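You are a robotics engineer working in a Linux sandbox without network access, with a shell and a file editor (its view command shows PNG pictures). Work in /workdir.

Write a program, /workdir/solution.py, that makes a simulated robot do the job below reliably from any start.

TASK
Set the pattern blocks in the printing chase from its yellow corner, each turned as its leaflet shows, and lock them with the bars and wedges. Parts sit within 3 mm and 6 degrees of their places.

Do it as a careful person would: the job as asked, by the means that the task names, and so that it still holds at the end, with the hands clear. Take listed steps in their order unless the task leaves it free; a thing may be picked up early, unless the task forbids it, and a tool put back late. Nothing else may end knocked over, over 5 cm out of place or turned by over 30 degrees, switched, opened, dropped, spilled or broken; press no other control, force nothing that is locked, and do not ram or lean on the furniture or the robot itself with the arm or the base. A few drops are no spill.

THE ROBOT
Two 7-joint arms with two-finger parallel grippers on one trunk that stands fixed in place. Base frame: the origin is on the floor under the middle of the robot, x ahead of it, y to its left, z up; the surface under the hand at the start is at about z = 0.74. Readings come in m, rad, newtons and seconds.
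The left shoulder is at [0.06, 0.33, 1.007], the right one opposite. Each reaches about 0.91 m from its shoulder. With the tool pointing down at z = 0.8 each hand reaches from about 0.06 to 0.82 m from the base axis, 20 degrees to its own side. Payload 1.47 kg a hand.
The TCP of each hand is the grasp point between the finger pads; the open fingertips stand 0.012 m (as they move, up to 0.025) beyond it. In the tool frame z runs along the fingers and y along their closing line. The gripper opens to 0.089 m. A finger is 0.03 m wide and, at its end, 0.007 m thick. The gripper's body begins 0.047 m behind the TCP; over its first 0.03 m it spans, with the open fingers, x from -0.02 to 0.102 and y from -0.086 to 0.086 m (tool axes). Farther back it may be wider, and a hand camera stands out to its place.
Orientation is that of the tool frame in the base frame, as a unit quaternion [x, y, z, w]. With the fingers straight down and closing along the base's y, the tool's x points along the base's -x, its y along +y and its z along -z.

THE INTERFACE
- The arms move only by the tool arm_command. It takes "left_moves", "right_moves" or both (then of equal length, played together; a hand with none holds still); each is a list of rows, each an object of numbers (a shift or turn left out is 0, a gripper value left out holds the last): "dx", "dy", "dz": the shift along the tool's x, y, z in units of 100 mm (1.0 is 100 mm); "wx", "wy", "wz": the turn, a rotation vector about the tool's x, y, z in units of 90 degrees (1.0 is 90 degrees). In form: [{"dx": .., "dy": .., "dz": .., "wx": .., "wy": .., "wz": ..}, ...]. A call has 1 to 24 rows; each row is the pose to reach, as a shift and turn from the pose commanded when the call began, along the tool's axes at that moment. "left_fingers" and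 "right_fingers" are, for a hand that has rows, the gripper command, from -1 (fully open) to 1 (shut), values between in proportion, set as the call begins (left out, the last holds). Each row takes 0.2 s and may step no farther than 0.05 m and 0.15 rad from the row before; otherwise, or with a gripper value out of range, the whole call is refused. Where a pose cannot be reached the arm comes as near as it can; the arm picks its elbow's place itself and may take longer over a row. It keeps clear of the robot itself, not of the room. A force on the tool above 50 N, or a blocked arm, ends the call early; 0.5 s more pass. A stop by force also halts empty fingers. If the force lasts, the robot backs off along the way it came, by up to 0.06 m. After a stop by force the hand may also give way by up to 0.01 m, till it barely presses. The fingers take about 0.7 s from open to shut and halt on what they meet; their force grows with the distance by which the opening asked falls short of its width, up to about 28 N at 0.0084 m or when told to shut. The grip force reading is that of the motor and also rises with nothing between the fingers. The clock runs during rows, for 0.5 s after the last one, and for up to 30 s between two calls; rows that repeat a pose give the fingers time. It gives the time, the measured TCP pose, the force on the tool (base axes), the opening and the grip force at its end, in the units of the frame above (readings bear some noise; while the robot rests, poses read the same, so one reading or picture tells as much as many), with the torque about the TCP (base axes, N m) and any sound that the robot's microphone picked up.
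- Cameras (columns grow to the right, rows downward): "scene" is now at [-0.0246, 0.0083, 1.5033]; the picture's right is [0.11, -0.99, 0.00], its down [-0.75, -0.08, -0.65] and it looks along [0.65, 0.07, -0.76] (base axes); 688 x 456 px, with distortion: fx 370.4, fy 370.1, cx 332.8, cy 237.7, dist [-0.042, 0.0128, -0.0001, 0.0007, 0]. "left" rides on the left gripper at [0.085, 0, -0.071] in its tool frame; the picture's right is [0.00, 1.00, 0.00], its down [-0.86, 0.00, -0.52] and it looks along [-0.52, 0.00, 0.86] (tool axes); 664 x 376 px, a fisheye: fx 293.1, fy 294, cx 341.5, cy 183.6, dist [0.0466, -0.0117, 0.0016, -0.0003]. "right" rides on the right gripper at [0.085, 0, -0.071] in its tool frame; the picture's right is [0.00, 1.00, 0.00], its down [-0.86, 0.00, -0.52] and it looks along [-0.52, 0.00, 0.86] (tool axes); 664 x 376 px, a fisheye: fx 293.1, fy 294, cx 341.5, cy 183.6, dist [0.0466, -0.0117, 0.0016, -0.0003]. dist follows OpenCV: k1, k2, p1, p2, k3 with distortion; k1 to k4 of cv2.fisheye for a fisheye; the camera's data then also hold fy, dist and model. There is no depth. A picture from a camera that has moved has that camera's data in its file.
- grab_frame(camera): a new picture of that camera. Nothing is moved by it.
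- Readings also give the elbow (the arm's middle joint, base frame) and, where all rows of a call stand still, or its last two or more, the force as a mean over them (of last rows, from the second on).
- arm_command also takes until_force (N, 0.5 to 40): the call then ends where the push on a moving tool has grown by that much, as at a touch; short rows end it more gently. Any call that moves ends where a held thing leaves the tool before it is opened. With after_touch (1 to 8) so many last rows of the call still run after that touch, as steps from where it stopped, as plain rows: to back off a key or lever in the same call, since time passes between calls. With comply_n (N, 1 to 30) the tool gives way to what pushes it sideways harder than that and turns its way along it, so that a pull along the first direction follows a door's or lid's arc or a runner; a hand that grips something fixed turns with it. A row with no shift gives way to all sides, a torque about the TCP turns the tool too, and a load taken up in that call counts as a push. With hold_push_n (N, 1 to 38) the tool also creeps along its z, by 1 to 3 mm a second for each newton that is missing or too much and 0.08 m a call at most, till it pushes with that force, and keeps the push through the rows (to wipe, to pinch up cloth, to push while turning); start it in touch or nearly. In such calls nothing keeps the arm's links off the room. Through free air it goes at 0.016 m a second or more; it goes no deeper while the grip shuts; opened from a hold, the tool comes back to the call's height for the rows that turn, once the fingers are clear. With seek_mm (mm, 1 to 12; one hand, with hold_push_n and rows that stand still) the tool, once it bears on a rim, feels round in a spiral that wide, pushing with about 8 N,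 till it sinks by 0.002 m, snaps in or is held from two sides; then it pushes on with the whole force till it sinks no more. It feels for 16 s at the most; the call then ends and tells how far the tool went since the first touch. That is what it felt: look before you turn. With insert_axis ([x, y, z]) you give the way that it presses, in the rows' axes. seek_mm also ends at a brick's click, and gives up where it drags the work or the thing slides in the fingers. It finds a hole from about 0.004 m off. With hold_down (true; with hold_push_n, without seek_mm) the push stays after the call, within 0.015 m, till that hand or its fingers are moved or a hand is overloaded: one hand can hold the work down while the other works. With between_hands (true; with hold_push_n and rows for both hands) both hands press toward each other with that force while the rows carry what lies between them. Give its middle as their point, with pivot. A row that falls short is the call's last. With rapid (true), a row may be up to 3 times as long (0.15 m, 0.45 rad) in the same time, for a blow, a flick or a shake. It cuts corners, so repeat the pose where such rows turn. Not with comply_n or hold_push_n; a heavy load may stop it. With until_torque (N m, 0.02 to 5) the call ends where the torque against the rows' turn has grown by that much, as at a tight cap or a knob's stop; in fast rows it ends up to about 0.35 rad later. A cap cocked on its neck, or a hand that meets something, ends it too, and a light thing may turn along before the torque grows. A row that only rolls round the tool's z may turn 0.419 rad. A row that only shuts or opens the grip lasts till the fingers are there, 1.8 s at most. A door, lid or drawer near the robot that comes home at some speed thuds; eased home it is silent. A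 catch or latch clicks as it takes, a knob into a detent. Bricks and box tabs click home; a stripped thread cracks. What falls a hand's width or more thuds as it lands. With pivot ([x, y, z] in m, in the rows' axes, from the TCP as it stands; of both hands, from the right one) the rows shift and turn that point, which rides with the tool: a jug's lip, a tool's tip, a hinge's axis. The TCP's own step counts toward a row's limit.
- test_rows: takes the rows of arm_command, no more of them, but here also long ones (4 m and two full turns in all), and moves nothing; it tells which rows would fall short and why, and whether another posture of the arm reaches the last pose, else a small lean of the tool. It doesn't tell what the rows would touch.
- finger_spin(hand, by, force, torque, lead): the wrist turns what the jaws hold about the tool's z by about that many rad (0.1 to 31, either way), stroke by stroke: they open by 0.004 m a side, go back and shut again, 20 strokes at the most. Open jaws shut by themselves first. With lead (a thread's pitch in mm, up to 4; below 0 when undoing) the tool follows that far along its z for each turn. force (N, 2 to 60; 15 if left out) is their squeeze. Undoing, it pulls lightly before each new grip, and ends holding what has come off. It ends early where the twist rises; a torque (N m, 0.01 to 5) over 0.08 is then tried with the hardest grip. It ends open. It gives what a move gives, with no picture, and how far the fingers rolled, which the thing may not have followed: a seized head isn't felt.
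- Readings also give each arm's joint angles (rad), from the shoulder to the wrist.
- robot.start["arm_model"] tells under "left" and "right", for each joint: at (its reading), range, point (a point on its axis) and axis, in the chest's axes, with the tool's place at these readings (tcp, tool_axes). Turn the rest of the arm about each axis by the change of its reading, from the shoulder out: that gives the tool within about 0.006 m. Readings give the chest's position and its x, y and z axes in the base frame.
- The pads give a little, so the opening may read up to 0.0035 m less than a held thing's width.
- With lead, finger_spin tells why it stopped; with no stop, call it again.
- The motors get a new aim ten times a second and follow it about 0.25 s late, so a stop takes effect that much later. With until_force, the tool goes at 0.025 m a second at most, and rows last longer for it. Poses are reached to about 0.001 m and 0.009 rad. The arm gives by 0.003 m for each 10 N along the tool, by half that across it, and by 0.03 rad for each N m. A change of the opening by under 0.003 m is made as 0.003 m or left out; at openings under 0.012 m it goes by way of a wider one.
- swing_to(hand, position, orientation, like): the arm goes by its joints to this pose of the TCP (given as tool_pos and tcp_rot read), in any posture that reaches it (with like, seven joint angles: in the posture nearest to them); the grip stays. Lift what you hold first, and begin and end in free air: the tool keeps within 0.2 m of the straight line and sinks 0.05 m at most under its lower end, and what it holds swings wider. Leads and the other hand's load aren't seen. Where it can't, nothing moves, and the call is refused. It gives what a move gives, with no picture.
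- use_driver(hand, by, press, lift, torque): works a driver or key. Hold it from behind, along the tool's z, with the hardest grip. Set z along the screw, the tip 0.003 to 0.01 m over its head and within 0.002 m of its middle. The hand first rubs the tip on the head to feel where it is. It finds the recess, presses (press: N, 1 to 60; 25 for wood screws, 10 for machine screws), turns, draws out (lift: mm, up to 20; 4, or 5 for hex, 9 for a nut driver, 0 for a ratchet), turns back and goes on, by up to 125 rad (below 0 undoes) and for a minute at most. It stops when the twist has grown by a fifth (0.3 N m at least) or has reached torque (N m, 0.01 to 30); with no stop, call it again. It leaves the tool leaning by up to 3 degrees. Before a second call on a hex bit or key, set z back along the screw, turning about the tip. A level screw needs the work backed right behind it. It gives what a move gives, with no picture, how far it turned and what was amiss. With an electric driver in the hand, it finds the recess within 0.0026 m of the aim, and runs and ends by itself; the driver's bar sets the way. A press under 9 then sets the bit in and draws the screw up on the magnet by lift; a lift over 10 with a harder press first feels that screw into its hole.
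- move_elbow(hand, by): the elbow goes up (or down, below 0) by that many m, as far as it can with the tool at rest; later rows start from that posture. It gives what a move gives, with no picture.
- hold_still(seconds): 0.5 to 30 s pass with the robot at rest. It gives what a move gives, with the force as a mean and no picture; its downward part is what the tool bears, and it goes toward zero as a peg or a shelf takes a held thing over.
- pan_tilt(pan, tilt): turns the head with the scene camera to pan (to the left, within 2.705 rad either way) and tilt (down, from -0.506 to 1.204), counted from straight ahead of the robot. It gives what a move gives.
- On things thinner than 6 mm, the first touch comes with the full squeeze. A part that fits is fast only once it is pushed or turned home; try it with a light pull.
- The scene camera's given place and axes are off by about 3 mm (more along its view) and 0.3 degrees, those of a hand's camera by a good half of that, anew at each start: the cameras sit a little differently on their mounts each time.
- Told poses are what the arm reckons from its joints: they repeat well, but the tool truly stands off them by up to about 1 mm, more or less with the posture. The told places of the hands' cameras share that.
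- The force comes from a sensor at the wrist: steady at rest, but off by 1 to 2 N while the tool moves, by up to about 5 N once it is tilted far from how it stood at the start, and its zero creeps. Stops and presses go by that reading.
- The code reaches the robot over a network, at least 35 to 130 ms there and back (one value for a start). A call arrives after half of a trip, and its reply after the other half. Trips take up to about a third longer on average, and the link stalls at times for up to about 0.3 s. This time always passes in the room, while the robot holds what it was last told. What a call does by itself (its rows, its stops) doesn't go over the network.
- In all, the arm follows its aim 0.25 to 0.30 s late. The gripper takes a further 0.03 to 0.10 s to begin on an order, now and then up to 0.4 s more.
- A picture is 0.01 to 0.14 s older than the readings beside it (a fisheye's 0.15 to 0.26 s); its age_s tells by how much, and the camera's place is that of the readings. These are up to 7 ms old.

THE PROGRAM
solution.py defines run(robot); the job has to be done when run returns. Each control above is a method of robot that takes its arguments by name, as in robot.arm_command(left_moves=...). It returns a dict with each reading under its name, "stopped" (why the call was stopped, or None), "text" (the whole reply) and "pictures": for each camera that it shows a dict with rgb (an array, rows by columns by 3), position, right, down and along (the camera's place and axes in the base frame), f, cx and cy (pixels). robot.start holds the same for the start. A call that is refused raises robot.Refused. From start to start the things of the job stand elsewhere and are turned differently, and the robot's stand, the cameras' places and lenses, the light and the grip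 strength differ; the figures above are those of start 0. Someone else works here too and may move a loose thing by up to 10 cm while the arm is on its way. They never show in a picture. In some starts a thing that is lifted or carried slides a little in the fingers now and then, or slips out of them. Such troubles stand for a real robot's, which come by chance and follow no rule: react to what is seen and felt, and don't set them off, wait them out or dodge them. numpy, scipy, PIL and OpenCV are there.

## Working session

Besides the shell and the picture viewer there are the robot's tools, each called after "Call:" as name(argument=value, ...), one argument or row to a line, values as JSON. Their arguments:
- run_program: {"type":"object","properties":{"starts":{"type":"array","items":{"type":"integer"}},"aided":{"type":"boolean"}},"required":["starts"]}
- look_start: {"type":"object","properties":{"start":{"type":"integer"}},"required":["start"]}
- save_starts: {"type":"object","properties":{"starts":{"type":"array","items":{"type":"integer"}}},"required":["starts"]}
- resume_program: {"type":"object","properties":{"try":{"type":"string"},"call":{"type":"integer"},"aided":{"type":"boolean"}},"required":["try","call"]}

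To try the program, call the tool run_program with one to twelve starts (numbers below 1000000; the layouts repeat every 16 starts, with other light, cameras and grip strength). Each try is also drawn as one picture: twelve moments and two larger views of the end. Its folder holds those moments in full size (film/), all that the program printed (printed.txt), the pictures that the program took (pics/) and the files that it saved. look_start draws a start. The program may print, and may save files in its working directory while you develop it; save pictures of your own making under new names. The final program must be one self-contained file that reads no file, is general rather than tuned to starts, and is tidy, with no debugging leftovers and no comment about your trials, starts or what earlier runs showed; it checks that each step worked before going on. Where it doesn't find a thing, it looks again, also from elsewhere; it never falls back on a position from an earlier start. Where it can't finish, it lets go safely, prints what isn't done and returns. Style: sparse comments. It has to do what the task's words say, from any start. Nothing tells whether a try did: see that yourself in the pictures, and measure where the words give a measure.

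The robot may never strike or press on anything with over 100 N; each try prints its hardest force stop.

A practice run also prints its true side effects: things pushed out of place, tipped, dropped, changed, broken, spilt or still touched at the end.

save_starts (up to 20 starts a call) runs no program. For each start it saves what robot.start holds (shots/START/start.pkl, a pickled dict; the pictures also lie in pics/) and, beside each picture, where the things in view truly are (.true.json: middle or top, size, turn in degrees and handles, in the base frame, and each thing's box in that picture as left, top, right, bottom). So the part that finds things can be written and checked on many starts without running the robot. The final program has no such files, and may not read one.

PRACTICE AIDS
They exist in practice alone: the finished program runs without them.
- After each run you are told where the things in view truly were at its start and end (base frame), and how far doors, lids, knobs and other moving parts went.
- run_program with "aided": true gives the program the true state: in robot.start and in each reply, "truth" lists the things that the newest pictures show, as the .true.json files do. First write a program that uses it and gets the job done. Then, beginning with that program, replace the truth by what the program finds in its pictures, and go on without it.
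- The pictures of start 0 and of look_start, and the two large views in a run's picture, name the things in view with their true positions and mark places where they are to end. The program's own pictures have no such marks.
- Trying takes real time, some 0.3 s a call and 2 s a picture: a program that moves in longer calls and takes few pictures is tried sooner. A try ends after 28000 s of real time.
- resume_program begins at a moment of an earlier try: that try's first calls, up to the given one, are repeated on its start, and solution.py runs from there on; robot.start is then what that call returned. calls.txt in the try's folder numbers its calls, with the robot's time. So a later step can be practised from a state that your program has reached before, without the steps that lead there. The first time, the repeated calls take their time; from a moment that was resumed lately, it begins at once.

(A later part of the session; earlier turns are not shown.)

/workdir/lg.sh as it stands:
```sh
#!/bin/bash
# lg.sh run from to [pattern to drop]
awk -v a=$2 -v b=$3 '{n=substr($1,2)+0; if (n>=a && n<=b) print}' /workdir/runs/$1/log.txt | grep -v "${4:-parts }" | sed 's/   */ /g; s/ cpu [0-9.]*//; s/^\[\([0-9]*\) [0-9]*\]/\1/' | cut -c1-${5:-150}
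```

Call:
run_program(
  starts=[25,30,31,32,33,34,35,36,37,38],
)

```text
start 25: the program ran to its end; ended at 855 s after 491 calls; force stops 0; side effects: none; picture: runs/016_start25/film.png
truly, at the start (base frame, m): printing chase middle [0.623, 0.084, 0.75], turned -88.0 degrees; leaf block middle [0.627, 0.482, 0.754], turned -93.0 degrees; point block middle [0.649, -0.199, 0.76], turned -88.0 degrees; point block middle [0.576, -0.201, 0.76], turned 4.0 degrees; leaf block middle [0.64, 0.314, 0.76], turned 80.0 degrees; point block middle [0.647, -0.133, 0.76], turned 177.0 degrees; ring block middle [0.67, 0.369, 0.76], turned 103.0 degrees; ring block middle [0.579, 0.316, 0.76], turned 95.0 degrees; point block middle [0.586, -0.272, 0.76], turned -92.0 degrees; point block middle [0.725, 0.25, 0.76], turned -92.0 degrees; ring block middle [0.72, -0.132, 0.76], turned -89.0 degrees; ring block middle [0.65, -0.265, 0.76], turned 179.0 degrees; point block middle [0.725, 0.316, 0.76], turned 91.0 degrees; leaf block middle [0.579, 0.382, 0.76], turned -2.0 degrees; point block middle [0.579, 0.25, 0.76], turned 86.0 degrees; point block middle [0.721, -0.198, 0.76], turned 88.0 degrees
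truly, at the end (base frame, m): printing chase middle [0.623, 0.084, 0.75], turned -88.0 degrees; leaf block middle [0.699, 0.053, 0.762], turned -88.0 degrees; point block middle [0.623, 0.158, 0.762], turned 2.0 degrees; point block middle [0.697, 0.089, 0.762], turned 2.0 degrees; leaf block middle [0.587, 0.157, 0.762], turned 92.0 degrees; point block middle [0.663, 0.052, 0.762], turned -178.0 degrees; ring block middle [0.624, 0.122, 0.762], turned 92.0 degrees; ring block middle [0.66, 0.124, 0.762], turned 2.0 degrees; point block middle [0.627, 0.05, 0.762], turned -88.0 degrees; point block middle [0.696, 0.125, 0.762], turned -88.0 degrees; ring block middle [0.661, 0.088, 0.762], turned -88.0 degrees; ring block middle [0.626, 0.086, 0.762], turned -178.0 degrees; point block middle [0.588, 0.121, 0.762], turned -178.0 degrees; leaf block middle [0.695, 0.161, 0.762], turned 2.0 degrees; point block middle [0.659, 0.16, 0.762], turned 92.0 degrees; point block middle [0.59, 0.085, 0.762], turned 92.0 degrees
[43 83] !! Trouble in take a point does not lie as it did
[487 846] FAULTS []
[490 855] END real 1362

start 30: the program ran to its end; ended at 854 s after 503 calls; force stops 0; side effects: none; picture: runs/016_start30/film.png
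truly, at the start (base frame, m): printing chase middle [0.601, 0.071, 0.75], turned -92.0 degrees; leaf block middle [0.652, 0.25, 0.76], turned -176.0 degrees; point block middle [0.652, -0.196, 0.76], turned -89.0 degrees; point block middle [0.579, -0.196, 0.76], turned 3.0 degrees; leaf block middle [0.652, 0.316, 0.76], turned -175.0 degrees; point block middle [0.652, -0.13, 0.76], turned 176.0 degrees; ring block middle [0.652, 0.382, 0.76], turned 176.0 degrees; ring block middle [0.579, 0.316, 0.76], turned 95.0 degrees; point block middle [0.589, -0.262, 0.76], turned 175.0 degrees; point block middle [0.725, 0.25, 0.76], turned -92.0 degrees; ring block middle [0.725, -0.13, 0.76], turned -90.0 degrees; ring block middle [0.652, -0.262, 0.76], turned 178.0 degrees; point block middle [0.725, 0.316, 0.76], turned 91.0 degrees; leaf block middle [0.579, 0.382, 0.76], turned -2.0 degrees; point block middle [0.579, 0.25, 0.76], turned 86.0 degrees; point block middle [0.714, -0.197, 0.76], turned 15.0 degrees
truly, at the end (base frame, m): printing chase middle [0.601, 0.071, 0.75], turned -92.0 degrees; leaf block middle [0.674, 0.035, 0.762], turned -92.0 degrees; point block middle [0.602, 0.037, 0.762], turned -92.0 degrees; point block middle [0.605, 0.145, 0.762], turned -2.0 degrees; leaf block middle [0.569, 0.146, 0.762], turned 88.0 degrees; point block middle [0.638, 0.036, 0.762], turned 178.0 degrees; ring block middle [0.604, 0.109, 0.762], turned 88.0 degrees; ring block middle [0.64, 0.108, 0.762], turned -2.0 degrees; point block middle [0.568, 0.11, 0.762], turned 178.0 degrees; point block middle [0.676, 0.107, 0.762], turned -92.0 degrees; ring block middle [0.603, 0.073, 0.762], turned 178.0 degrees; ring block middle [0.639, 0.072, 0.762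], turned -92.0 degrees; point block middle [0.641, 0.144, 0.762], turned 88.0 degrees; leaf block middle [0.677, 0.143, 0.762], turned -2.0 degrees; point block middle [0.675, 0.071, 0.762], turned -2.0 degrees; point block middle [0.567, 0.074, 0.762], turned 88.0 degrees
[304 517] !! Trouble in grasp the fingers missed a point
[500 846] FAULTS []
[502 854] END real 1378

start 31: the program ran to its end; ended at 851 s after 499 calls; force stops 0; side effects: none; picture: runs/016_start31/film.png
truly, at the start (base frame, m): printing chase middle [0.676, 0.006, 0.75], turned -98.0 degrees; leaf block middle [0.604, 0.436, 0.754], turned 110.0 degrees; point block middle [0.702, -0.246, 0.76], turned -89.0 degrees; point block middle [0.629, -0.246, 0.76], turned 3.0 degrees; leaf block middle [0.719, 0.268, 0.76], turned -100.0 degrees; point block middle [0.702, -0.18, 0.76], turned 176.0 degrees; ring block middle [0.736, 0.323, 0.76], turned -81.0 degrees; ring block middle [0.629, 0.266, 0.76], turned 95.0 degrees; point block middle [0.629, -0.312, 0.76], turned -176.0 degrees; point block middle [0.714, 0.206, 0.76], turned -26.0 degrees; ring block middle [0.775, -0.18, 0.76], turned -90.0 degrees; ring block middle [0.702, -0.312, 0.76], turned 178.0 degrees; point block middle [0.775, 0.266, 0.76], turned 91.0 degrees; leaf block middle [0.629, 0.332, 0.76], turned -2.0 degrees; point block middle [0.629, 0.2, 0.76], turned 86.0 degrees; point block middle [0.779, -0.284, 0.76], turned -42.0 degrees
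truly, at the end (base frame, m): printing chase middle [0.676, 0.006, 0.75], turned -98.0 degrees; leaf block middle [0.653, 0.084, 0.762], turned 82.0 degrees; point block middle [0.648, 0.049, 0.762], turned 172.0 degrees; point block middle [0.688, 0.079, 0.762], turned -8.0 degrees; leaf block middle [0.637, -0.023, 0.762], turned 172.0 degrees; point block middle [0.709, -0.033, 0.762], turned 172.0 degrees; ring block middle [0.678, 0.008, 0.762], turned 172.0 degrees; ring block middle [0.719, 0.038, 0.762], turned -8.0 degrees; point block middle [0.673, -0.028, 0.762], turned -98.0 degrees; point block middle [0.755, 0.033, 0.762], turned -98.0 degrees; ring block middle [0.714, 0.003, 0.762], turned -98.0 degrees; ring block middle [0.683, 0.044, 0.762], turned 82.0 degrees; point block middle [0.643, 0.013, 0.762], turned 82.0 degrees; leaf block middle [0.76, 0.069, 0.762], turned -8.0 degrees; point block middle [0.724, 0.074, 0.762], turned 82.0 degrees; point block middle [0.749, -0.002, 0.762], turned -8.0 degrees
[496 842] FAULTS []
[498 851] END real 1312

start 32: the program ran to its end; ended at 840 s after 485 calls; force stops 0; side effects: none; picture: runs/016_start32/film.png
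truly, at the start (base frame, m): printing chase middle [0.614, 0.005, 0.75], turned -179.0 degrees; leaf block middle [0.652, 0.2, 0.76], turned -176.0 degrees; point block middle [0.652, -0.246, 0.76], turned -89.0 degrees; point block middle [0.579, -0.246, 0.76], turned 3.0 degrees; leaf block middle [0.652, 0.266, 0.76], turned -175.0 degrees; point block middle [0.652, -0.18, 0.76], turned 176.0 degrees; ring block middle [0.567, 0.334, 0.76], turned 34.0 degrees; ring block middle [0.579, 0.266, 0.76], turned 95.0 degrees; point block middle [0.579, -0.312, 0.76], turned -176.0 degrees; point block middle [0.725, 0.2, 0.76], turned -92.0 degrees; ring block middle [0.725, -0.18, 0.76], turned -90.0 degrees; ring block middle [0.652, -0.312, 0.76], turned 178.0 degrees; point block middle [0.743, 0.35, 0.76], turned 106.0 degrees; leaf block middle [0.623, 0.437, 0.754], turned 93.0 degrees; point block middle [0.579, 0.2, 0.76], turned 86.0 degrees; point block middle [0.73, -0.262, 0.76], turned 16.0 degrees
truly, at the end (base frame, m): printing chase middle [0.614, 0.005, 0.75], turned -179.0 degrees; leaf block middle [0.579, 0.038, 0.762], turned 91.0 degrees; point block middle [0.615, 0.039, 0.762], turned 1.0 degrees; point block middle [0.618, -0.069, 0.762], turned -89.0 degrees; leaf block middle [0.582, -0.07, 0.762], turned -179.0 degrees; point block middle [0.654, -0.069, 0.762], turned -179.0 degrees; ring block middle [0.652, 0.003, 0.762], turned 1.0 degrees; ring block middle [0.616, 0.003, 0.762], turned 91.0 degrees; point block middle [0.58, 0.002, 0.762], turned -179.0 degrees; point block middle [0.688, 0.004, 0.762], turned -89.0 degrees; ring block middle [0.653, -0.033, 0.762], turned -89.0 degrees; ring block middle [0.617, -0.033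, 0.762], turned -179.0 degrees; point block middle [0.651, 0.039, 0.762], turned 91.0 degrees; leaf block middle [0.687, 0.04, 0.762], turned 1.0 degrees; point block middle [0.581, -0.034, 0.762], turned 91.0 degrees; point block middle [0.689, -0.032, 0.762], turned 1.0 degrees
[482 832] FAULTS []
[484 840] END real 1290

start 33: the program ran to its end; ended at 902 s after 525 calls; force stops 0; side effects: none; picture: runs/016_start33/film.png
truly, at the start (base frame, m): printing chase middle [0.604, 0.065, 0.75], turned 166.0 degrees; leaf block middle [0.652, 0.25, 0.76], turned -176.0 degrees; point block middle [0.646, -0.182, 0.76], turned 3.0 degrees; point block middle [0.579, -0.196, 0.76], turned 3.0 degrees; leaf block middle [0.652, 0.316, 0.76], turned -175.0 degrees; point block middle [0.652, -0.13, 0.76], turned 176.0 degrees; ring block middle [0.652, 0.382, 0.76], turned 176.0 degrees; ring block middle [0.579, 0.316, 0.76], turned 95.0 degrees; point block middle [0.579, -0.262, 0.76], turned -176.0 degrees; point block middle [0.725, 0.25, 0.76], turned -92.0 degrees; ring block middle [0.725, -0.13, 0.76], turned -90.0 degrees; ring block middle [0.652, -0.262, 0.76], turned 178.0 degrees; point block middle [0.725, 0.316, 0.76], turned 91.0 degrees; leaf block middle [0.591, 0.487, 0.754], turned 71.0 degrees; point block middle [0.579, 0.25, 0.76], turned 86.0 degrees; point block middle [0.742, -0.212, 0.76], turned 111.0 degrees
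truly, at the end (base frame, m): printing chase middle [0.604, 0.065, 0.75], turned 166.0 degrees; leaf block middle [0.579, 0.106, 0.762], turned 76.0 degrees; point block middle [0.675, 0.045, 0.762], turned -104.0 degrees; point block middle [0.666, 0.01, 0.762], turned -14.0 degrees; leaf block middle [0.553, 0.002, 0.762], turned 166.0 degrees; point block middle [0.57, 0.072, 0.762], turned 166.0 degrees; ring block middle [0.596, 0.028, 0.762], turned 166.0 degrees; ring block middle [0.64, 0.054, 0.762], turned -14.0 degrees; point block middle [0.622, -0.016, 0.762], turned 166.0 degrees; point block middle [0.587, -0.007, 0.762], turned -104.0 degrees; ring block middle [0.631, 0.019, 0.762], turned -104.0 degrees; ring block middle [0.605, 0.063, 0.762], turned 76.0 degrees; point block middle [0.649, 0.089, 0.762], turned 76.0 degrees; leaf block middle [0.684, 0.08, 0.762], turned -14.0 degrees; point block middle [0.561, 0.037, 0.762], turned 76.0 degrees; point block middle [0.614, 0.098, 0.762], turned -14.0 degrees
[80 147] !! Trouble in grasp the fingers missed a leaf
[522 893] FAULTS []
[524 902] END real 1427

start 34: the program ran to its end; ended at 927 s after 526 calls; force stops 0; side effects: none; picture: runs/016_start34/film.png
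truly, at the start (base frame, m): printing chase middle [0.66, 0.051, 0.75], turned -178.0 degrees; leaf block middle [0.652, 0.25, 0.76], turned -176.0 degrees; point block middle [0.652, -0.196, 0.76], turned -89.0 degrees; point block middle [0.579, -0.196, 0.76], turned 3.0 degrees; leaf block middle [0.652, 0.316, 0.76], turned -175.0 degrees; point block middle [0.652, -0.13, 0.76], turned 176.0 degrees; ring block middle [0.675, 0.375, 0.76], turned -152.0 degrees; ring block middle [0.579, 0.316, 0.76], turned 95.0 degrees; point block middle [0.579, -0.262, 0.76], turned -176.0 degrees; point block middle [0.725, 0.25, 0.76], turned -92.0 degrees; ring block middle [0.725, -0.13, 0.76], turned -90.0 degrees; ring block middle [0.652, -0.262, 0.76], turned 178.0 degrees; point block middle [0.738, 0.334, 0.76], turned -105.0 degrees; leaf block middle [0.691, 0.486, 0.754], turned 104.0 degrees; point block middle [0.579, 0.25, 0.76], turned 86.0 degrees; point block middle [0.748, -0.215, 0.76], turned -178.0 degrees
truly, at the end (base frame, m): printing chase middle [0.66, 0.051, 0.75], turned -178.0 degrees; leaf block middle [0.625, 0.083, 0.762], turned 92.0 degrees; point block middle [0.664, -0.024, 0.762], turned -88.0 degrees; point block middle [0.735, 0.014, 0.762], turned 2.0 degrees; leaf block middle [0.628, -0.024, 0.762], turned -178.0 degrees; point block middle [0.7, -0.023, 0.762], turned -178.0 degrees; ring block middle [0.662, 0.048, 0.762], turned 92.0 degrees; ring block middle [0.698, 0.049, 0.762], turned 2.0 degrees; point block middle [0.626, 0.047, 0.762], turned -178.0 degrees; point block middle [0.734, 0.05, 0.762], turned -88.0 degrees; ring block middle [0.699, 0.013, 0.762], turned -88.0 degrees; ring block middle [0.663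, 0.012, 0.762], turned -178.0 degrees; point block middle [0.697, 0.085, 0.762], turned 92.0 degrees; leaf block middle [0.733, 0.086, 0.762], turned 2.0 degrees; point block middle [0.627, 0.012, 0.762], turned 92.0 degrees; point block middle [0.661, 0.084, 0.762], turned 2.0 degrees
[300 516] !! Trouble in move the left hand was stopped on its way
[300 516] !! Trouble in put a part slipped out of the fingers
[523 919] FAULTS []
[525 927] END real 1530

start 35: the program ran to its end; ended at 933 s after 535 calls; force stops 0; side effects: none; picture: runs/016_start35/film.png
truly, at the start (base frame, m): printing chase middle [0.705, 0.021, 0.75], turned -92.0 degrees; leaf block middle [0.702, 0.2, 0.76], turned -176.0 degrees; point block middle [0.702, -0.246, 0.76], turned -89.0 degrees; point block middle [0.629, -0.246, 0.76], turned 3.0 degrees; leaf block middle [0.656, 0.436, 0.754], turned -174.0 degrees; point block middle [0.702, -0.18, 0.76], turned 176.0 degrees; ring block middle [0.754, 0.332, 0.76], turned -169.0 degrees; ring block middle [0.629, 0.266, 0.76], turned 95.0 degrees; point block middle [0.629, -0.312, 0.76], turned -176.0 degrees; point block middle [0.775, 0.2, 0.76], turned -92.0 degrees; ring block middle [0.775, -0.18, 0.76], turned -90.0 degrees; ring block middle [0.702, -0.312, 0.76], turned 178.0 degrees; point block middle [0.775, 0.266, 0.76], turned 91.0 degrees; leaf block middle [0.629, 0.332, 0.76], turned -2.0 degrees; point block middle [0.629, 0.2, 0.76], turned 86.0 degrees; point block middle [0.775, -0.246, 0.76], turned 87.0 degrees
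truly, at the end (base frame, m): printing chase middle [0.705, 0.021, 0.75], turned -92.0 degrees; leaf block middle [0.67, -0.012, 0.762], turned 178.0 degrees; point block middle [0.706, -0.013, 0.762], turned -92.0 degrees; point block middle [0.779, 0.02, 0.762], turned -2.0 degrees; leaf block middle [0.778, -0.016, 0.762], turned -92.0 degrees; point block middle [0.742, -0.015, 0.762], turned 178.0 degrees; ring block middle [0.708, 0.059, 0.762], turned 88.0 degrees; ring block middle [0.744, 0.057, 0.762], turned -2.0 degrees; point block middle [0.672, 0.06, 0.762], turned 178.0 degrees; point block middle [0.78, 0.056, 0.762], turned -92.0 degrees; ring block middle [0.743, 0.021, 0.762], turned -92.0 degrees; ring block middle [0.707, 0.023, 0.762], turned 178.0 degrees; point block middle [0.709, 0.095, 0.762], turned -2.0 degrees; leaf block middle [0.673, 0.096, 0.762], turned 88.0 degrees; point block middle [0.745, 0.093, 0.762], turned 88.0 degrees; point block middle [0.671, 0.024, 0.762], turned 88.0 degrees
[503 874] !! Trouble in lay the wedge met something on its way
[531 924] FAULTS []
[534 933] END real 1510

start 36: the program ran to its end; ended at 920 s after 501 calls; force stops 0; side effects: none; picture: runs/016_start36/film.png
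truly, at the start (base frame, m): printing chase middle [0.603, -0.038, 0.75], turned 167.0 degrees; leaf block middle [0.652, 0.15, 0.76], turned -176.0 degrees; point block middle [0.645, -0.316, 0.76], turned -92.0 degrees; point block middle [0.572, -0.312, 0.76], turned 0.0 degrees; leaf block middle [0.652, 0.216, 0.76], turned -175.0 degrees; point block middle [0.648, -0.25, 0.76], turned 173.0 degrees; ring block middle [0.652, 0.282, 0.76], turned 176.0 degrees; ring block middle [0.579, 0.216, 0.76], turned 95.0 degrees; point block middle [0.569, -0.378, 0.76], turned -179.0 degrees; point block middle [0.725, 0.15, 0.76], turned -92.0 degrees; ring block middle [0.721, -0.254, 0.76], turned -93.0 degrees; ring block middle [0.641, -0.382, 0.76], turned 175.0 degrees; point block middle [0.725, 0.216, 0.76], turned 91.0 degrees; leaf block middle [0.579, 0.282, 0.76], turned -2.0 degrees; point block middle [0.579, 0.15, 0.76], turned 86.0 degrees; point block middle [0.717, -0.32, 0.76], turned 84.0 degrees
truly, at the end (base frame, m): printing chase middle [0.603, -0.038, 0.75], turned 167.0 degrees; leaf block middle [0.578, 0.003, 0.762], turned 77.0 degrees; point block middle [0.589, -0.11, 0.762], turned -103.0 degrees; point block middle [0.667, -0.091, 0.762], turned -13.0 degrees; leaf block middle [0.553, -0.102, 0.762], turned 167.0 degrees; point block middle [0.624, -0.118, 0.762], turned 167.0 degrees; ring block middle [0.597, -0.075, 0.762], turned 167.0 degrees; ring block middle [0.64, -0.048, 0.762], turned -13.0 degrees; point block middle [0.613, -0.005, 0.762], turned -13.0 degrees; point block middle [0.675, -0.056, 0.762], turned -103.0 degrees; ring block middle [0.632, -0.083, 0.762], turned -103.0 degrees; ring block middle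 [0.605, -0.04, 0.762], turned 77.0 degrees; point block middle [0.648, -0.013, 0.762], turned 77.0 degrees; leaf block middle [0.683, -0.021, 0.762], turned -13.0 degrees; point block middle [0.562, -0.067, 0.762], turned 77.0 degrees; point block middle [0.57, -0.032, 0.762], turned 167.0 degrees
[476 870] !! Trouble in lay the wedge met something on its way
[498 910] FAULTS []
[500 920] END real 1455

start 37: the program ran to its end; ended at 893 s after 511 calls; force stops 0; side effects: none; picture: runs/016_start37/film.png
truly, at the start (base frame, m): printing chase middle [0.622, 0.056, 0.75], turned -89.0 degrees; leaf block middle [0.65, 0.49, 0.754], turned -149.0 degrees; point block middle [0.718, -0.268, 0.76], turned -177.0 degrees; point block middle [0.626, -0.187, 0.76], turned 136.0 degrees; leaf block middle [0.643, 0.271, 0.76], turned 45.0 degrees; point block middle [0.652, -0.13, 0.76], turned 176.0 degrees; ring block middle [0.646, 0.386, 0.76], turned 177.0 degrees; ring block middle [0.575, 0.318, 0.76], turned 96.0 degrees; point block middle [0.566, -0.228, 0.76], turned 7.0 degrees; point block middle [0.721, 0.255, 0.76], turned -91.0 degrees; ring block middle [0.725, -0.13, 0.76], turned -90.0 degrees; ring block middle [0.652, -0.262, 0.76], turned 178.0 degrees; point block middle [0.72, 0.321, 0.76], turned 93.0 degrees; leaf block middle [0.573, 0.384, 0.76], turned -1.0 degrees; point block middle [0.576, 0.252, 0.76], turned 87.0 degrees; point block middle [0.725, -0.196, 0.76], turned 87.0 degrees
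truly, at the end (base frame, m): printing chase middle [0.622, 0.056, 0.75], turned -89.0 degrees; leaf block middle [0.697, 0.024, 0.762], turned -89.0 degrees; point block middle [0.661, 0.023, 0.762], turned -179.0 degrees; point block middle [0.625, 0.023, 0.762], turned -89.0 degrees; leaf block middle [0.695, 0.132, 0.762], turned 1.0 degrees; point block middle [0.659, 0.131, 0.762], turned 91.0 degrees; ring block middle [0.66, 0.059, 0.762], turned -89.0 degrees; ring block middle [0.624, 0.095, 0.762], turned 91.0 degrees; point block middle [0.696, 0.06, 0.762], turned 1.0 degrees; point block middle [0.696, 0.096, 0.762], turned -89.0 degrees; ring block middle [0.66, 0.095, 0.762], turned 1.0 degrees; ring block middle [0.624, 0.059, 0.762], turned -179.0 degrees; point block middle [0.588, 0.094, 0.762], turned -179.0 degrees; leaf block middle [0.589, 0.022, 0.762], turned -179.0 degrees; point block middle [0.623, 0.131, 0.762], turned 1.0 degrees; point block middle [0.588, 0.058, 0.762], turned 91.0 degrees
[174 309] !! Trouble in take a point does not lie as it did
[508 885] FAULTS []
[510 893] END real 1450

start 38: the program ran to its end; ended at 852 s after 497 calls; force stops 0; side effects: none; picture: runs/016_start38/film.png
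truly, at the start (base frame, m): printing chase middle [0.677, 0.012, 0.75], turned -77.0 degrees; leaf block middle [0.702, 0.2, 0.76], turned -176.0 degrees; point block middle [0.706, -0.233, 0.76], turned -78.0 degrees; point block middle [0.629, -0.246, 0.76], turned 3.0 degrees; leaf block middle [0.702, 0.266, 0.76], turned -175.0 degrees; point block middle [0.702, -0.18, 0.76], turned 176.0 degrees; ring block middle [0.693, 0.364, 0.76], turned 141.0 degrees; ring block middle [0.629, 0.266, 0.76], turned 95.0 degrees; point block middle [0.629, -0.312, 0.76], turned -176.0 degrees; point block middle [0.794, 0.202, 0.76], turned 180.0 degrees; ring block middle [0.775, -0.18, 0.76], turned -90.0 degrees; ring block middle [0.702, -0.312, 0.76], turned 178.0 degrees; point block middle [0.775, 0.266, 0.76], turned 91.0 degrees; leaf block middle [0.62, 0.371, 0.76], turned -82.0 degrees; point block middle [0.629, 0.2, 0.76], turned 86.0 degrees; point block middle [0.775, -0.246, 0.76], turned 87.0 degrees
truly, at the end (base frame, m): printing chase middle [0.677, 0.012, 0.75], turned -77.0 degrees; leaf block middle [0.652, -0.029, 0.762], turned -167.0 degrees; point block middle [0.663, 0.085, 0.762], turned 13.0 degrees; point block middle [0.749, 0.03, 0.762], turned 13.0 degrees; leaf block middle [0.628, 0.077, 0.762], turned 103.0 degrees; point block middle [0.687, -0.021, 0.762], turned -77.0 degrees; ring block middle [0.671, 0.049, 0.762], turned 103.0 degrees; ring block middle [0.706, 0.057, 0.762], turned 13.0 degrees; point block middle [0.722, -0.013, 0.762], turned -167.0 degrees; point block middle [0.636, 0.041, 0.762], turned -167.0 degrees; ring block middle [0.714, 0.022, 0.762], turned -77.0 degrees; ring block middle [0.679,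 0.014, 0.762], turned -167.0 degrees; point block middle [0.644, 0.006, 0.762], turned 103.0 degrees; leaf block middle [0.733, 0.1, 0.762], turned 13.0 degrees; point block middle [0.741, 0.065, 0.762], turned -77.0 degrees; point block middle [0.698, 0.092, 0.762], turned 103.0 degrees
[466 793] !! Trouble in lay the wedge in the fingers cannot be made out
[494 843] FAULTS []
[496 852] END real 1307
```

View /workdir/runs/016_start35/film.png

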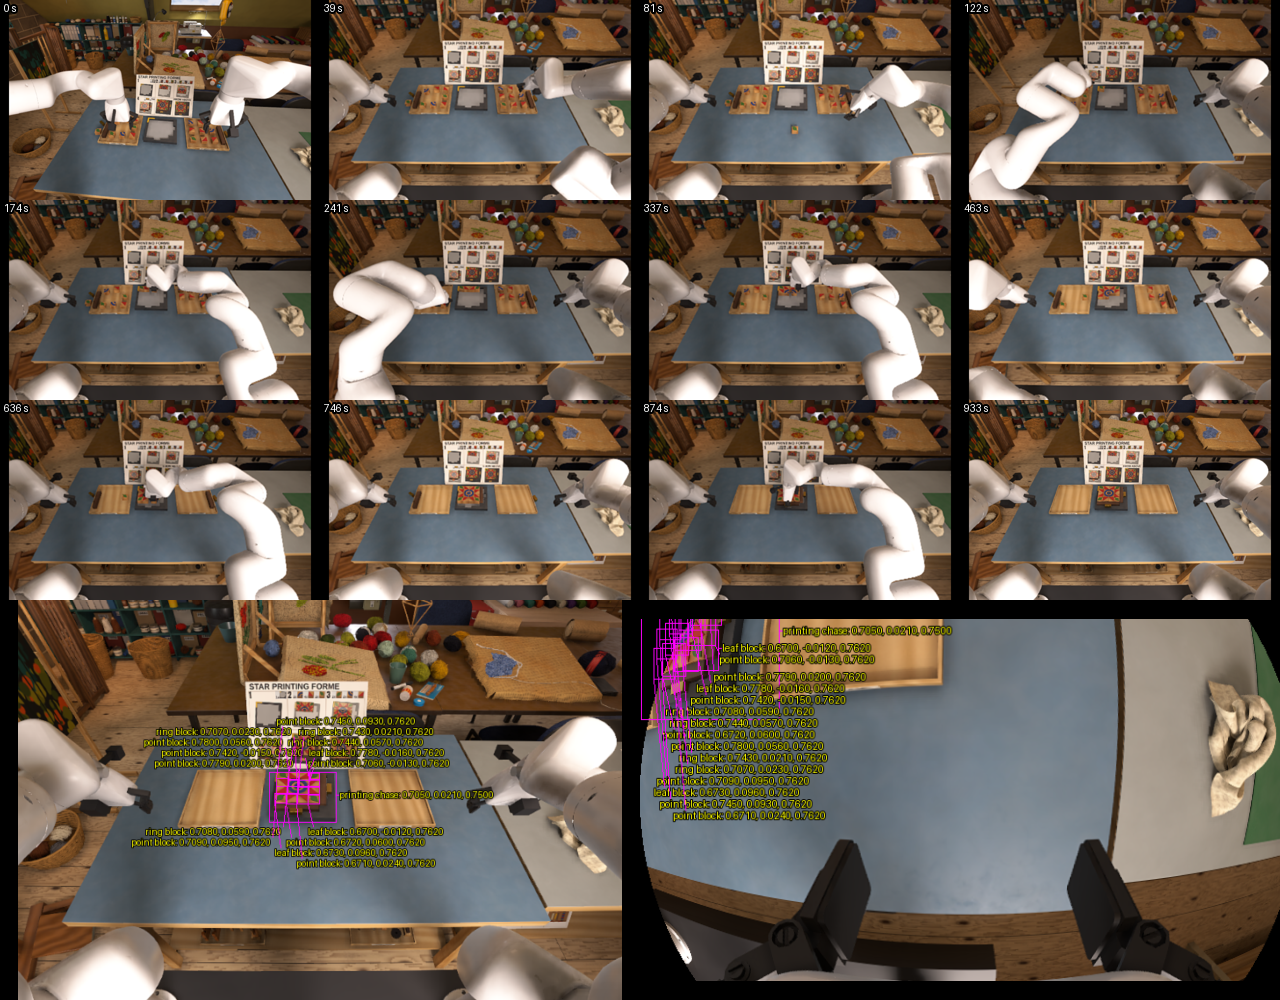

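```bash
cd /workdir && ls runs/016_start35 runs/016_start35/film && for s in 25 30 31 32 33 34 35 36 37 38; do echo == $s; grep -E "press height" runs/016_start$s/log.txt | awk '{printf "%s ", $NF}'; echo; grep forme runs/016_start$s/log.txt | tail -1 | cut -c1-260; done
```

```text
runs/016_start35:
calls.txt
film
film.png
log.txt
pics
printed.txt
solution.py
states.pkl

runs/016_start35/film:
00_0s.png
01_39s.png
02_81s.png
03_122s.png
04_174s.png
05_241s.png
06_337s.png
07_463s.png
08_636s.png
09_746s.png
10_874s.png
11_933s.png
== 25
-0.9 -0.4 -0.8 -1.2 
[487 846]   forme 0.0,0.0,-0? -0.1,-0.4,0? -0.5,-0.4,-0? -0.1,-0.2,-0? 0.3,-0.2,-0? -0.3,0.3,-0? 0.1,0.3,0? -0.2,-0.2,-0? 0.2,0.2,-0? -0.3,-0.2,-0? 0.1,-0.2,-0? -0.3,0.3,-0? 0.0,0.2,0? -0.5,-0.4,-0? -0.8,1.0,-0? -0.2,0.1,-0? 0.9,-0.4,0? -0.2,0.4,0? 0.5,-0.5,-1
== 30
-1.1 -0.5 -0.7 -0.4 
[500 846]   forme 0.0,0.0,0? 0.3,-0.5,0? -0.4,-0.4,-0? -0.0,-0.2,-1? 0.3,-0.2,0? -0.3,0.4,-0? 0.0,0.6,0? 0.0,-0.1,-0? 0.2,0.3,-0? -0.3,-0.1,-0? 0.2,-0.2,0? -0.1,0.2,0? -0.1,0.2,-0? -0.4,-0.3,-0? -0.7,1.1,0? -0.1,0.2,0? 0.9,-0.1,0? 0.1,0.3,0? -0.5,-0.1,-0? 0.5,
== 31
-0.3 -0.4 -0.1 -0.6 
[496 842]   forme -0.3,0.2,-0? -0.2,-0.1,-0? -0.5,-0.4,0? -0.1,0.2,0? 0.1,-0.0,-0? -0.4,0.5,-0? -0.1,0.6,0? 0.2,0.1,-0? 0.1,0.2,-0? -0.4,-0.1,-0? 0.1,-0.2,0? -0.0,0.1,-0? -0.1,0.0,-0? -0.4,-0.4,-0? -0.7,0.9,0? -0.1,0.0,-0? 1.1,-0.1,-0? 0.2,0.2,0? -0.1,-0.3,-0?
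== 32
-0.6 -0.3 -0.4 -0.5 
[482 832]   forme -0.2,0.2,0? 0.0,-0.1,0? -0.3,-0.1,0? -0.0,0.2,0? 0.2,0.1,-0? -0.5,0.3,0? 0.3,0.3,-0? 0.2,0.2,0? 0.3,0.8,-1? -0.6,0.0,-0? 0.2,-0.2,-0? -0.8,0.8,-0? 0.0,0.1,-0? 0.2,0.1,0? -0.0,0.1,0? -0.0,0.1,0? 0.0,0.2,0? 0.9,-0.5,-1? 0.3,0.2,-2? 0.4,1.0,0?
== 33
-0.4 0.3 -0.3 0.6 
[522 893]   forme -0.1,0.1,-0? -0.3,0.0,-0? -0.6,-0.3,0? -0.0,-0.0,-0? -0.0,0.4,0? -0.3,0.3,-0? 0.1,0.3,0? 0.1,0.5,-0? 0.2,0.5,-0? -0.3,-0.1,-0? 0.1,-0.2,-0? -0.2,0.3,-0? -0.0,0.1,-0? -0.5,-0.1,-0? -0.5,0.2,-0? -0.1,0.0,-0? 1.0,-0.2,-0? 0.1,0.5,-0? -0.6,-0.2,-
== 34
-0.6 -0.3 -0.6 -0.1 
[523 919]   forme -0.1,0.1,-0? 0.1,-0.1,0? -0.4,-0.2,-0? -0.1,0.0,-0? -0.0,0.4,-0? -0.5,0.2,0? 0.2,0.3,-0? -0.1,0.2,-0? 0.2,0.8,-1? -0.5,-0.2,0? 0.1,-0.3,-0? -0.7,0.8,-1? 0.1,0.2,0? 0.1,0.1,0? -0.2,0.2,-0? -0.1,0.1,0? 0.1,-0.5,0? -0.3,0.4,0? -0.6,-0.9,0? 0.5,1
== 35
-0.0 -1.3 0.0 -1.1 
[531 924]   forme -0.0,-0.1,0? -0.4,0.3,0? -0.3,-0.2,0? -0.1,-0.0,0? 0.2,-0.5,0? -0.3,0.2,0? 0.2,0.2,-0? 0.3,0.5,-0? -0.0,-0.3,0? -0.3,-0.2,-0? 0.1,-0.4,-0? 0.2,-0.4,0? 0.1,0.2,0? -0.1,0.3,0? -0.5,0.6,0? 0.0,0.1,-0? 1.1,-0.0,-0? 0.4,-1.1,-2? -0.4,-0.7,-0? -0.0
== 36
-1.1 -0.4 -0.7 0.1 
[498 910]   forme -0.1,0.2,-0? -0.4,0.1,0? -0.5,-0.4,0? -0.1,-0.0,0? 0.1,0.3,0? -0.3,0.4,-0? 0.2,0.3,0? 0.2,0.6,0? 0.4,0.7,0? -0.4,-0.1,-0? 0.1,-0.2,-0? -0.2,0.4,0? -0.1,0.1,-0? -0.6,-0.1,0? -0.4,0.2,-0? 0.0,-0.1,-0? 0.2,0.1,1? 0.4,-0.5,1? -1.1,-0.8,-0? -0.0,1
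== 37
-0.6 -0.9 -0.4 -1.0 
[508 885]   forme -0.1,0.1,-0? 0.1,-0.2,0? -0.5,-0.4,-0? -0.1,0.2,0? 0.2,-0.2,-0? -0.2,0.5,-0? 0.0,0.5,0? 0.0,-0.0,-0? 0.2,0.3,-0? -0.4,-0.1,-0? 0.0,-0.2,-0? -0.4,0.3,-0? -0.1,0.1,-0? -0.5,-0.4,0? -1.0,1.1,0? -0.1,0.1,0? 0.1,-0.0,1? 0.3,-0.0,-0? -1.3,-0.3,0? 0
== 38
-0.5 0.0 0.8 -0.8 
[494 843]   forme -0.1,0.1,-0? -0.3,0.2,-0? -0.4,-0.1,-1? -0.1,0.0,0? -0.3,0.6,-0? -0.4,0.2,0? 0.2,0.2,-0? -0.1,-0.3,-0? 0.1,-0.3,1? -0.4,-0.3,-0? 0.1,-0.2,0? 0.3,-0.3,-0? -0.2,-0.0,-0? -0.3,0.2,-0? -0.6,0.5,-0? -0.1,-0.1,-0? 1.2,-0.2,0? 0.6,0.2,0? -0.1,-0.0,0
```

```bash
cd /workdir && cat dev.py && ls runs/016_start35/pics | tail -8 && cat > ends.py <<'EOF'
import sys, glob, json, os, numpy as np, cv2
from PIL import Image
import solution as S
runs = sys.argv[1:]
tiles=[]
for r in runs:
    fs = sorted(f for f in glob.glob(f"runs/{r}/pics/*.png") if "scene" not in f)
    f = fs[-1]
    im = np.array(Image.open(f).convert("RGB"))
    t = im[:, 140:540].copy()
    cv2.putText(t, r[4:], (4, 16), 0, 0.55, (255,255,0), 2)
    tiles.append(t)
while len(tiles) % 4: tiles.append(tiles[0]*0)
Image.fromarray(np.vstack([np.hstack(tiles[i:i+4]) for i in range(0,len(tiles),4)])).save("v/a.png")
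EOF
python3 ends.py $(cd runs; ls -d 016_*)
```

```text
import glob, json, sys, time
import numpy as np
from PIL import Image
np.set_printoptions(precision=2,suppress=True,linewidth=200)
_src=''.join(open(f).read() for f in sorted(glob.glob('/workdir/src/[a-z]_*.py')))
open('/workdir/built.py','w').write(_src)
sys.path.insert(0,'/workdir')
from built import *
from cam import load
def truth(i):
    seen={}
    for c in ['scene','left','right']:
        for t in json.load(open(f'/workdir/shots/{i%16}/pics/000_{c}.true.json'))['things']:
            seen[(t['name'],tuple(t['centre']))]=t
    return list(seen.values())
def tile(ims,path='/workdir/v/a.png',nc=4):
    ims=[np.dstack([i]*3) if i.ndim==2 else i for i in ims]
    h=max(i.shape[0] for i in ims)+2; w=max(i.shape[1] for i in ims)+2
    W=np.zeros((h*((len(ims)+nc-1)//nc),w*nc,3),np.uint8)
    for k,i in enumerate(ims): W[(k//nc)*h:(k//nc)*h+i.shape[0],(k%nc)*w:(k%nc)*w+i.shape[1]]=np.clip(i,0,255)
    Image.fromarray(W).save(path)
def ortho(v,img,z,xr,yr,res):
    X,Y=np.meshgrid(np.arange(xr[1],xr[0],-res),np.arange(yr[1],yr[0],-res),indexing='ij')
    return v.read(img,np.stack([X,Y,X*0+z],-1))
import pickle
def looks(run):
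    """{call: (view, bench, state)} loader for a run folder"""
    S=pickle.load(open(f'/workdir/runs/{run}/states.pkl','rb')); files=sorted(f for f in glob.glob(f'/workdir/runs/{run}/pics/*.png') if '/000_' not in f and 'scene' not in f)
    files.sort(key=lambda f:int(f.split('/')[-1].split('_')[0]))
    return {s['n']:(s,f) for s,f in zip(S,files[-len(S):])}
def restore(entry):
    s,f=entry; v=View(load(f),s['cast']); v.pose=Pose(*s['pose']); v.tool=Pose(*s['tool'])
    assert np.allclose(v.picture['position'],s['position'],atol=1e-3)
    for b in finger_bodies(s['opening']): v.seen[v.outline(v.tool(b),1)]=0
    B=Bench.__new__(Bench); B.chase=Pose(*s['chase']); B.trays=[Pose(*t) for t in s['trays']]; B.table=s['table']
    B.leaflet=Box('leaflet',Pose(*s['leaflet']),(LEAFLET_HEIGHT,LEAFLET_WIDTH,.02)); B.parts=[Box(k,Pose(*p)) for k,p in s['parts']]; B.seated=[q for q in forme() if q.name in s.get('seated',[])]; B.fallen=[Box(k,Pose(*p)) for k,p in s.get('fallen',[])]; B.carry=CARRY
    return v,B,s
580_right.json
580_right.png
583_right.json
583_right.png
585_right.json
585_right.png
589_scene.json
589_scene.png
```

View /workdir/v/a.png

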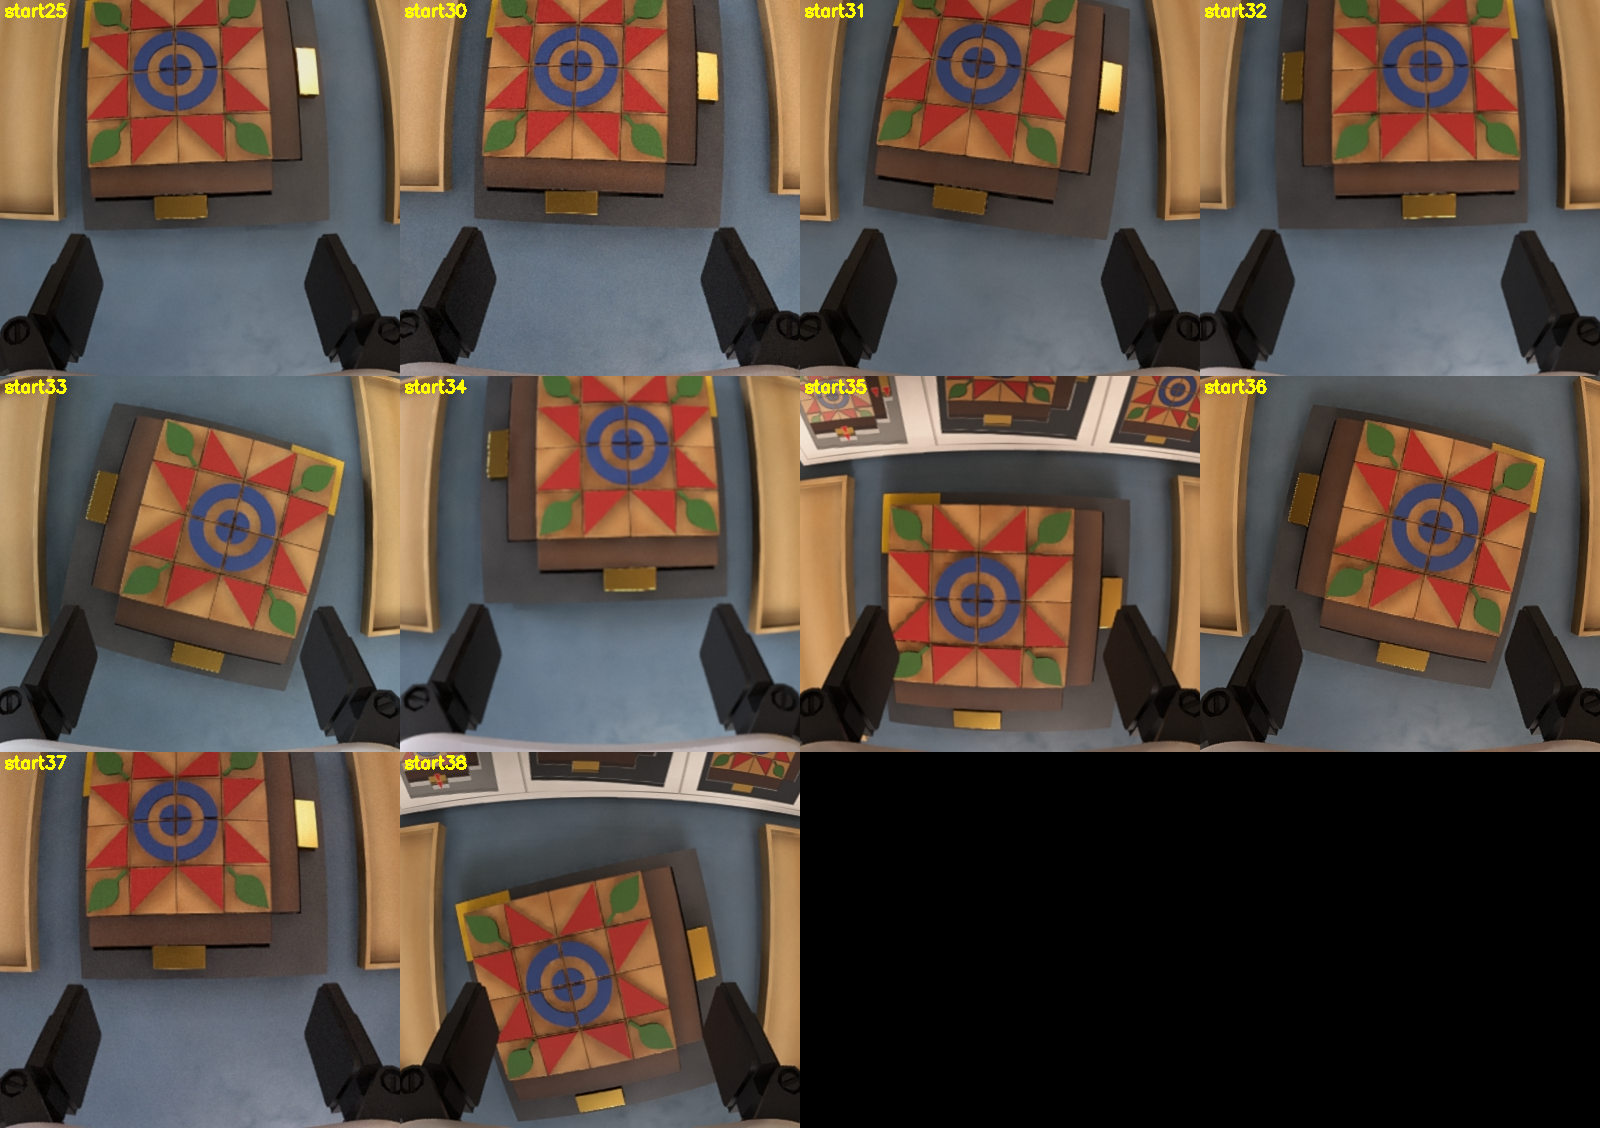

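```bash
cd /workdir && ls v | head -50; ./lg.sh 016_start35 495 515 "parts|wrist" 170; echo; ./lg.sh 016_start36 468 485 "parts|wrist" 170; echo; ./lg.sh 016_start38 460 475 "parts|wrist" 170
```

```text
a.png
all0.png
all1.png
b.png
bench1.pkl
bench2.pkl
bench3.pkl
bench4.pkl
bench5.pkl
bench6.pkl
bench7.pkl
bench8.pkl
chase.pkl
l013.png
l016.png
l018.png
l020.png
leaf.npy
m.png
res.pkl
497 grip wedge shift (-0.1,0.1,0.2) turn (0.0,0.4,0.0) fit (0.72,0.77)
497 chase True (705.2,20.4,740.3)y-91.8 moved (0.1,-0.5,0.1) fit (0.84,0.69)
499 feel r g4 short 0.0 err (-0.3,0.0,0.3) F (0.0,0.3,-0.9) op 16.7 
500 feel r g2.5 short 0.0 err (-0.7,0.2,-0.0) F (-1.9,0.4,-0.5) op 16.7 
501 feel r g5 short 0.0 err (-1.0,0.3,-0.2) F (-2.7,0.3,-0.2) op 16.7 
502 feel r g2.5 short 3.7 err (-1.0,-3.6,-0.4) F (-1.2,0.1,-1.1) op 16.7 STOP
503 feel r g7 short 5.3 err (-0.5,2.5,4.6) F (-1.3,0.3,-0.8) op 16.7 STOP
503 !! Trouble in lay the wedge met something on its way
506 grip wedge shift (-0.0,0.0,0.1) turn (0.0,0.4,-0.0) fit (0.75,0.81)
506 chase True (705.0,20.2,740.4)y-91.8 moved (-0.1,-0.2,0.1) fit (0.85,0.71)
508 feel r g4 short 0.0 err (-0.8,-0.1,-0.5) F (-0.1,0.2,-0.8) op 16.7 
509 feel r g2.5 short 0.0 err (-0.9,-0.1,-0.8) F (-0.7,0.0,-0.6) op 16.7 
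510 feel r g5 short 0.0 err (-1.1,0.0,-0.3) F (-0.7,0.1,-0.8) op 16.7 
511 feel r g2.5 short 3.3 err (-1.0,-3.1,-0.6) F (-0.6,0.0,-1.0) op 16.7 STOP
512 feel r g7 short 0.0 err (-0.1,-0.6,1.4) F (-1.4,-1.5,0.5) op 16.7 
513 fingers 22 -> 22.4 F (0.1,-0.1,0.2)

468 feel r g4 short 0.0 err (-0.4,0.0,0.3) F (0.8,-0.2,-0.1) op 25.6 
469 fingers 0 -> 17.2 F (1.0,0.1,-0.3)
473 grip wedge shift (2.0,-0.1,-1.0) turn (-0.0,2.9,0.0) fit (0.77,0.88)
473 chase True (603.8,-37.1,739.6)y166.9 moved (0.4,1.9,-0.9) fit (0.84,0.45)
475 feel r g4 short 0.0 err (-1.0,0.6,1.1) F (-0.3,-0.3,1.4) op 17.2 
476 feel r g2.5 short 6.4 err (0.2,6.4,0.6) F (0.7,-0.4,-1.8) op 17.2 STOP
476 !! Trouble in lay the wedge met something on its way
479 grip wedge shift (0.4,-0.0,0.5) turn (-0.0,0.1,-0.0) fit (0.80,0.84)
479 chase True (603.4,-37.5,739.5)y166.9 moved (-0.4,-0.4,-0.1) fit (0.87,0.74)
481 feel r g4 short 0.0 err (0.4,-0.7,0.4) F (0.7,-1.3,-1.1) op 16.8 
482 feel r g2.5 short 1.4 err (0.4,1.3,0.1) F (1.2,1.0,-0.9) op 16.8 STOP
483 feel r g5 short 0.0 err (-0.3,0.3,0.5) F (1.3,2.2,-1.5) op 16.8 
484 feel r g2.5 short 1.3 err (-1.0,0.4,0.7) F (-0.1,1.2,-0.4) op 16.8 STOP
485 feel r g7 short 0.0 err (-0.6,0.3,-0.6) F (-1.7,1.1,-1.1) op 16.8 

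460 parts 48422 sure 1
460 same (0.5,-0.7,0.0) -0.0
462 feel r g4 short 0.0 err (0.5,-0.2,-0.0) F (-0.2,-0.6,0.5) op 25.5 
463 fingers 0 -> 17.3 F (-0.5,-0.4,0.9)
466 grip None (0.47,0.42,0.44,0.46,0.53,0.32,0.22,0.44,0.37)
466 !! Trouble in lay the wedge in the fingers cannot be made out
468 grip wedge shift (-0.0,0.2,0.2) turn (0.0,0.1,0.0) fit (0.62,0.62)
468 chase True (677.1,11.6,739.9)y-77.2 moved (0.1,-1.3,1.2) fit (0.96,0.68)
470 feel r g4 short 0.0 err (-0.4,0.4,-0.8) F (0.0,-0.5,-0.3) op 17.3 
471 feel r g2.5 short 0.0 err (-0.9,0.5,-0.3) F (-2.4,-1.2,0.2) op 17.3 
472 feel r g5 short 0.0 err (-1.0,0.5,-0.0) F (-3.0,-1.5,0.8) op 17.3 
473 feel r g2.5 short 3.9 err (-0.0,-3.7,-1.0) F (-1.0,-1.4,0.0) op 17.3 STOP
474 feel r g7 short 0.0 err (0.1,-0.4,0.9) F (-3.8,-3.9,1.5) op 17.3 
475 fingers 22 -> 22.5 F (-0.1,-0.8,1.1)
```

View /workdir/v/l018.png

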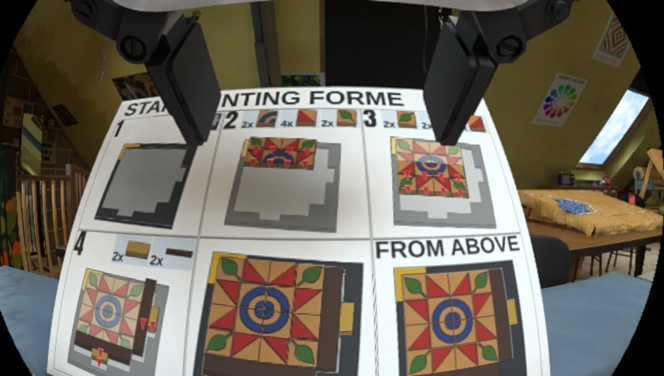

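```bash
cd /workdir && cat t27.py; python3 t27.py 016_start38:466 016_start38:468 016_start36:473 016_start35:497
```

```text
from dev import *
def draw(v,pose,kind,im,k,x0,y0,col):
    top=pose(np.c_[rectangle(*(SIZE[kind][:2]/2)),np.full(4,SIZE[kind][2])])
    pts=np.vstack([np.linspace(a,b,8) for a,b in zip(top,np.roll(top,-1,0))])
    px=((v.project(pts)-[x0,y0]+.5)*k-.5)
    cv2.polylines(im,[np.round(px*16).astype(np.int32)],True,col,1,cv2.LINE_AA,4)
ims=[]
for a in sys.argv[1:]:
    run,n=a.split(':'); v,B,s=restore(looks(run)[int(n)])
    g=Pose(*s['grip']); kind=s['held']; x0,y0,k=280,160,4
    im=cv2.resize(v.raw[y0:y0+150,x0:x0+120],None,fx=k,fy=k,interpolation=cv2.INTER_CUBIC).clip(0,255).astype(np.uint8); ims.append(im.copy())
    draw(v,v.tool*g.inverse(),kind,im,k,x0,y0,(0,255,0))
    r=find_grip(v,kind,g)
    if r: draw(v,v.tool*r.inverse(),kind,im,k,x0,y0,(255,0,0))
    ims.append(im)
tile(ims,nc=4)
```

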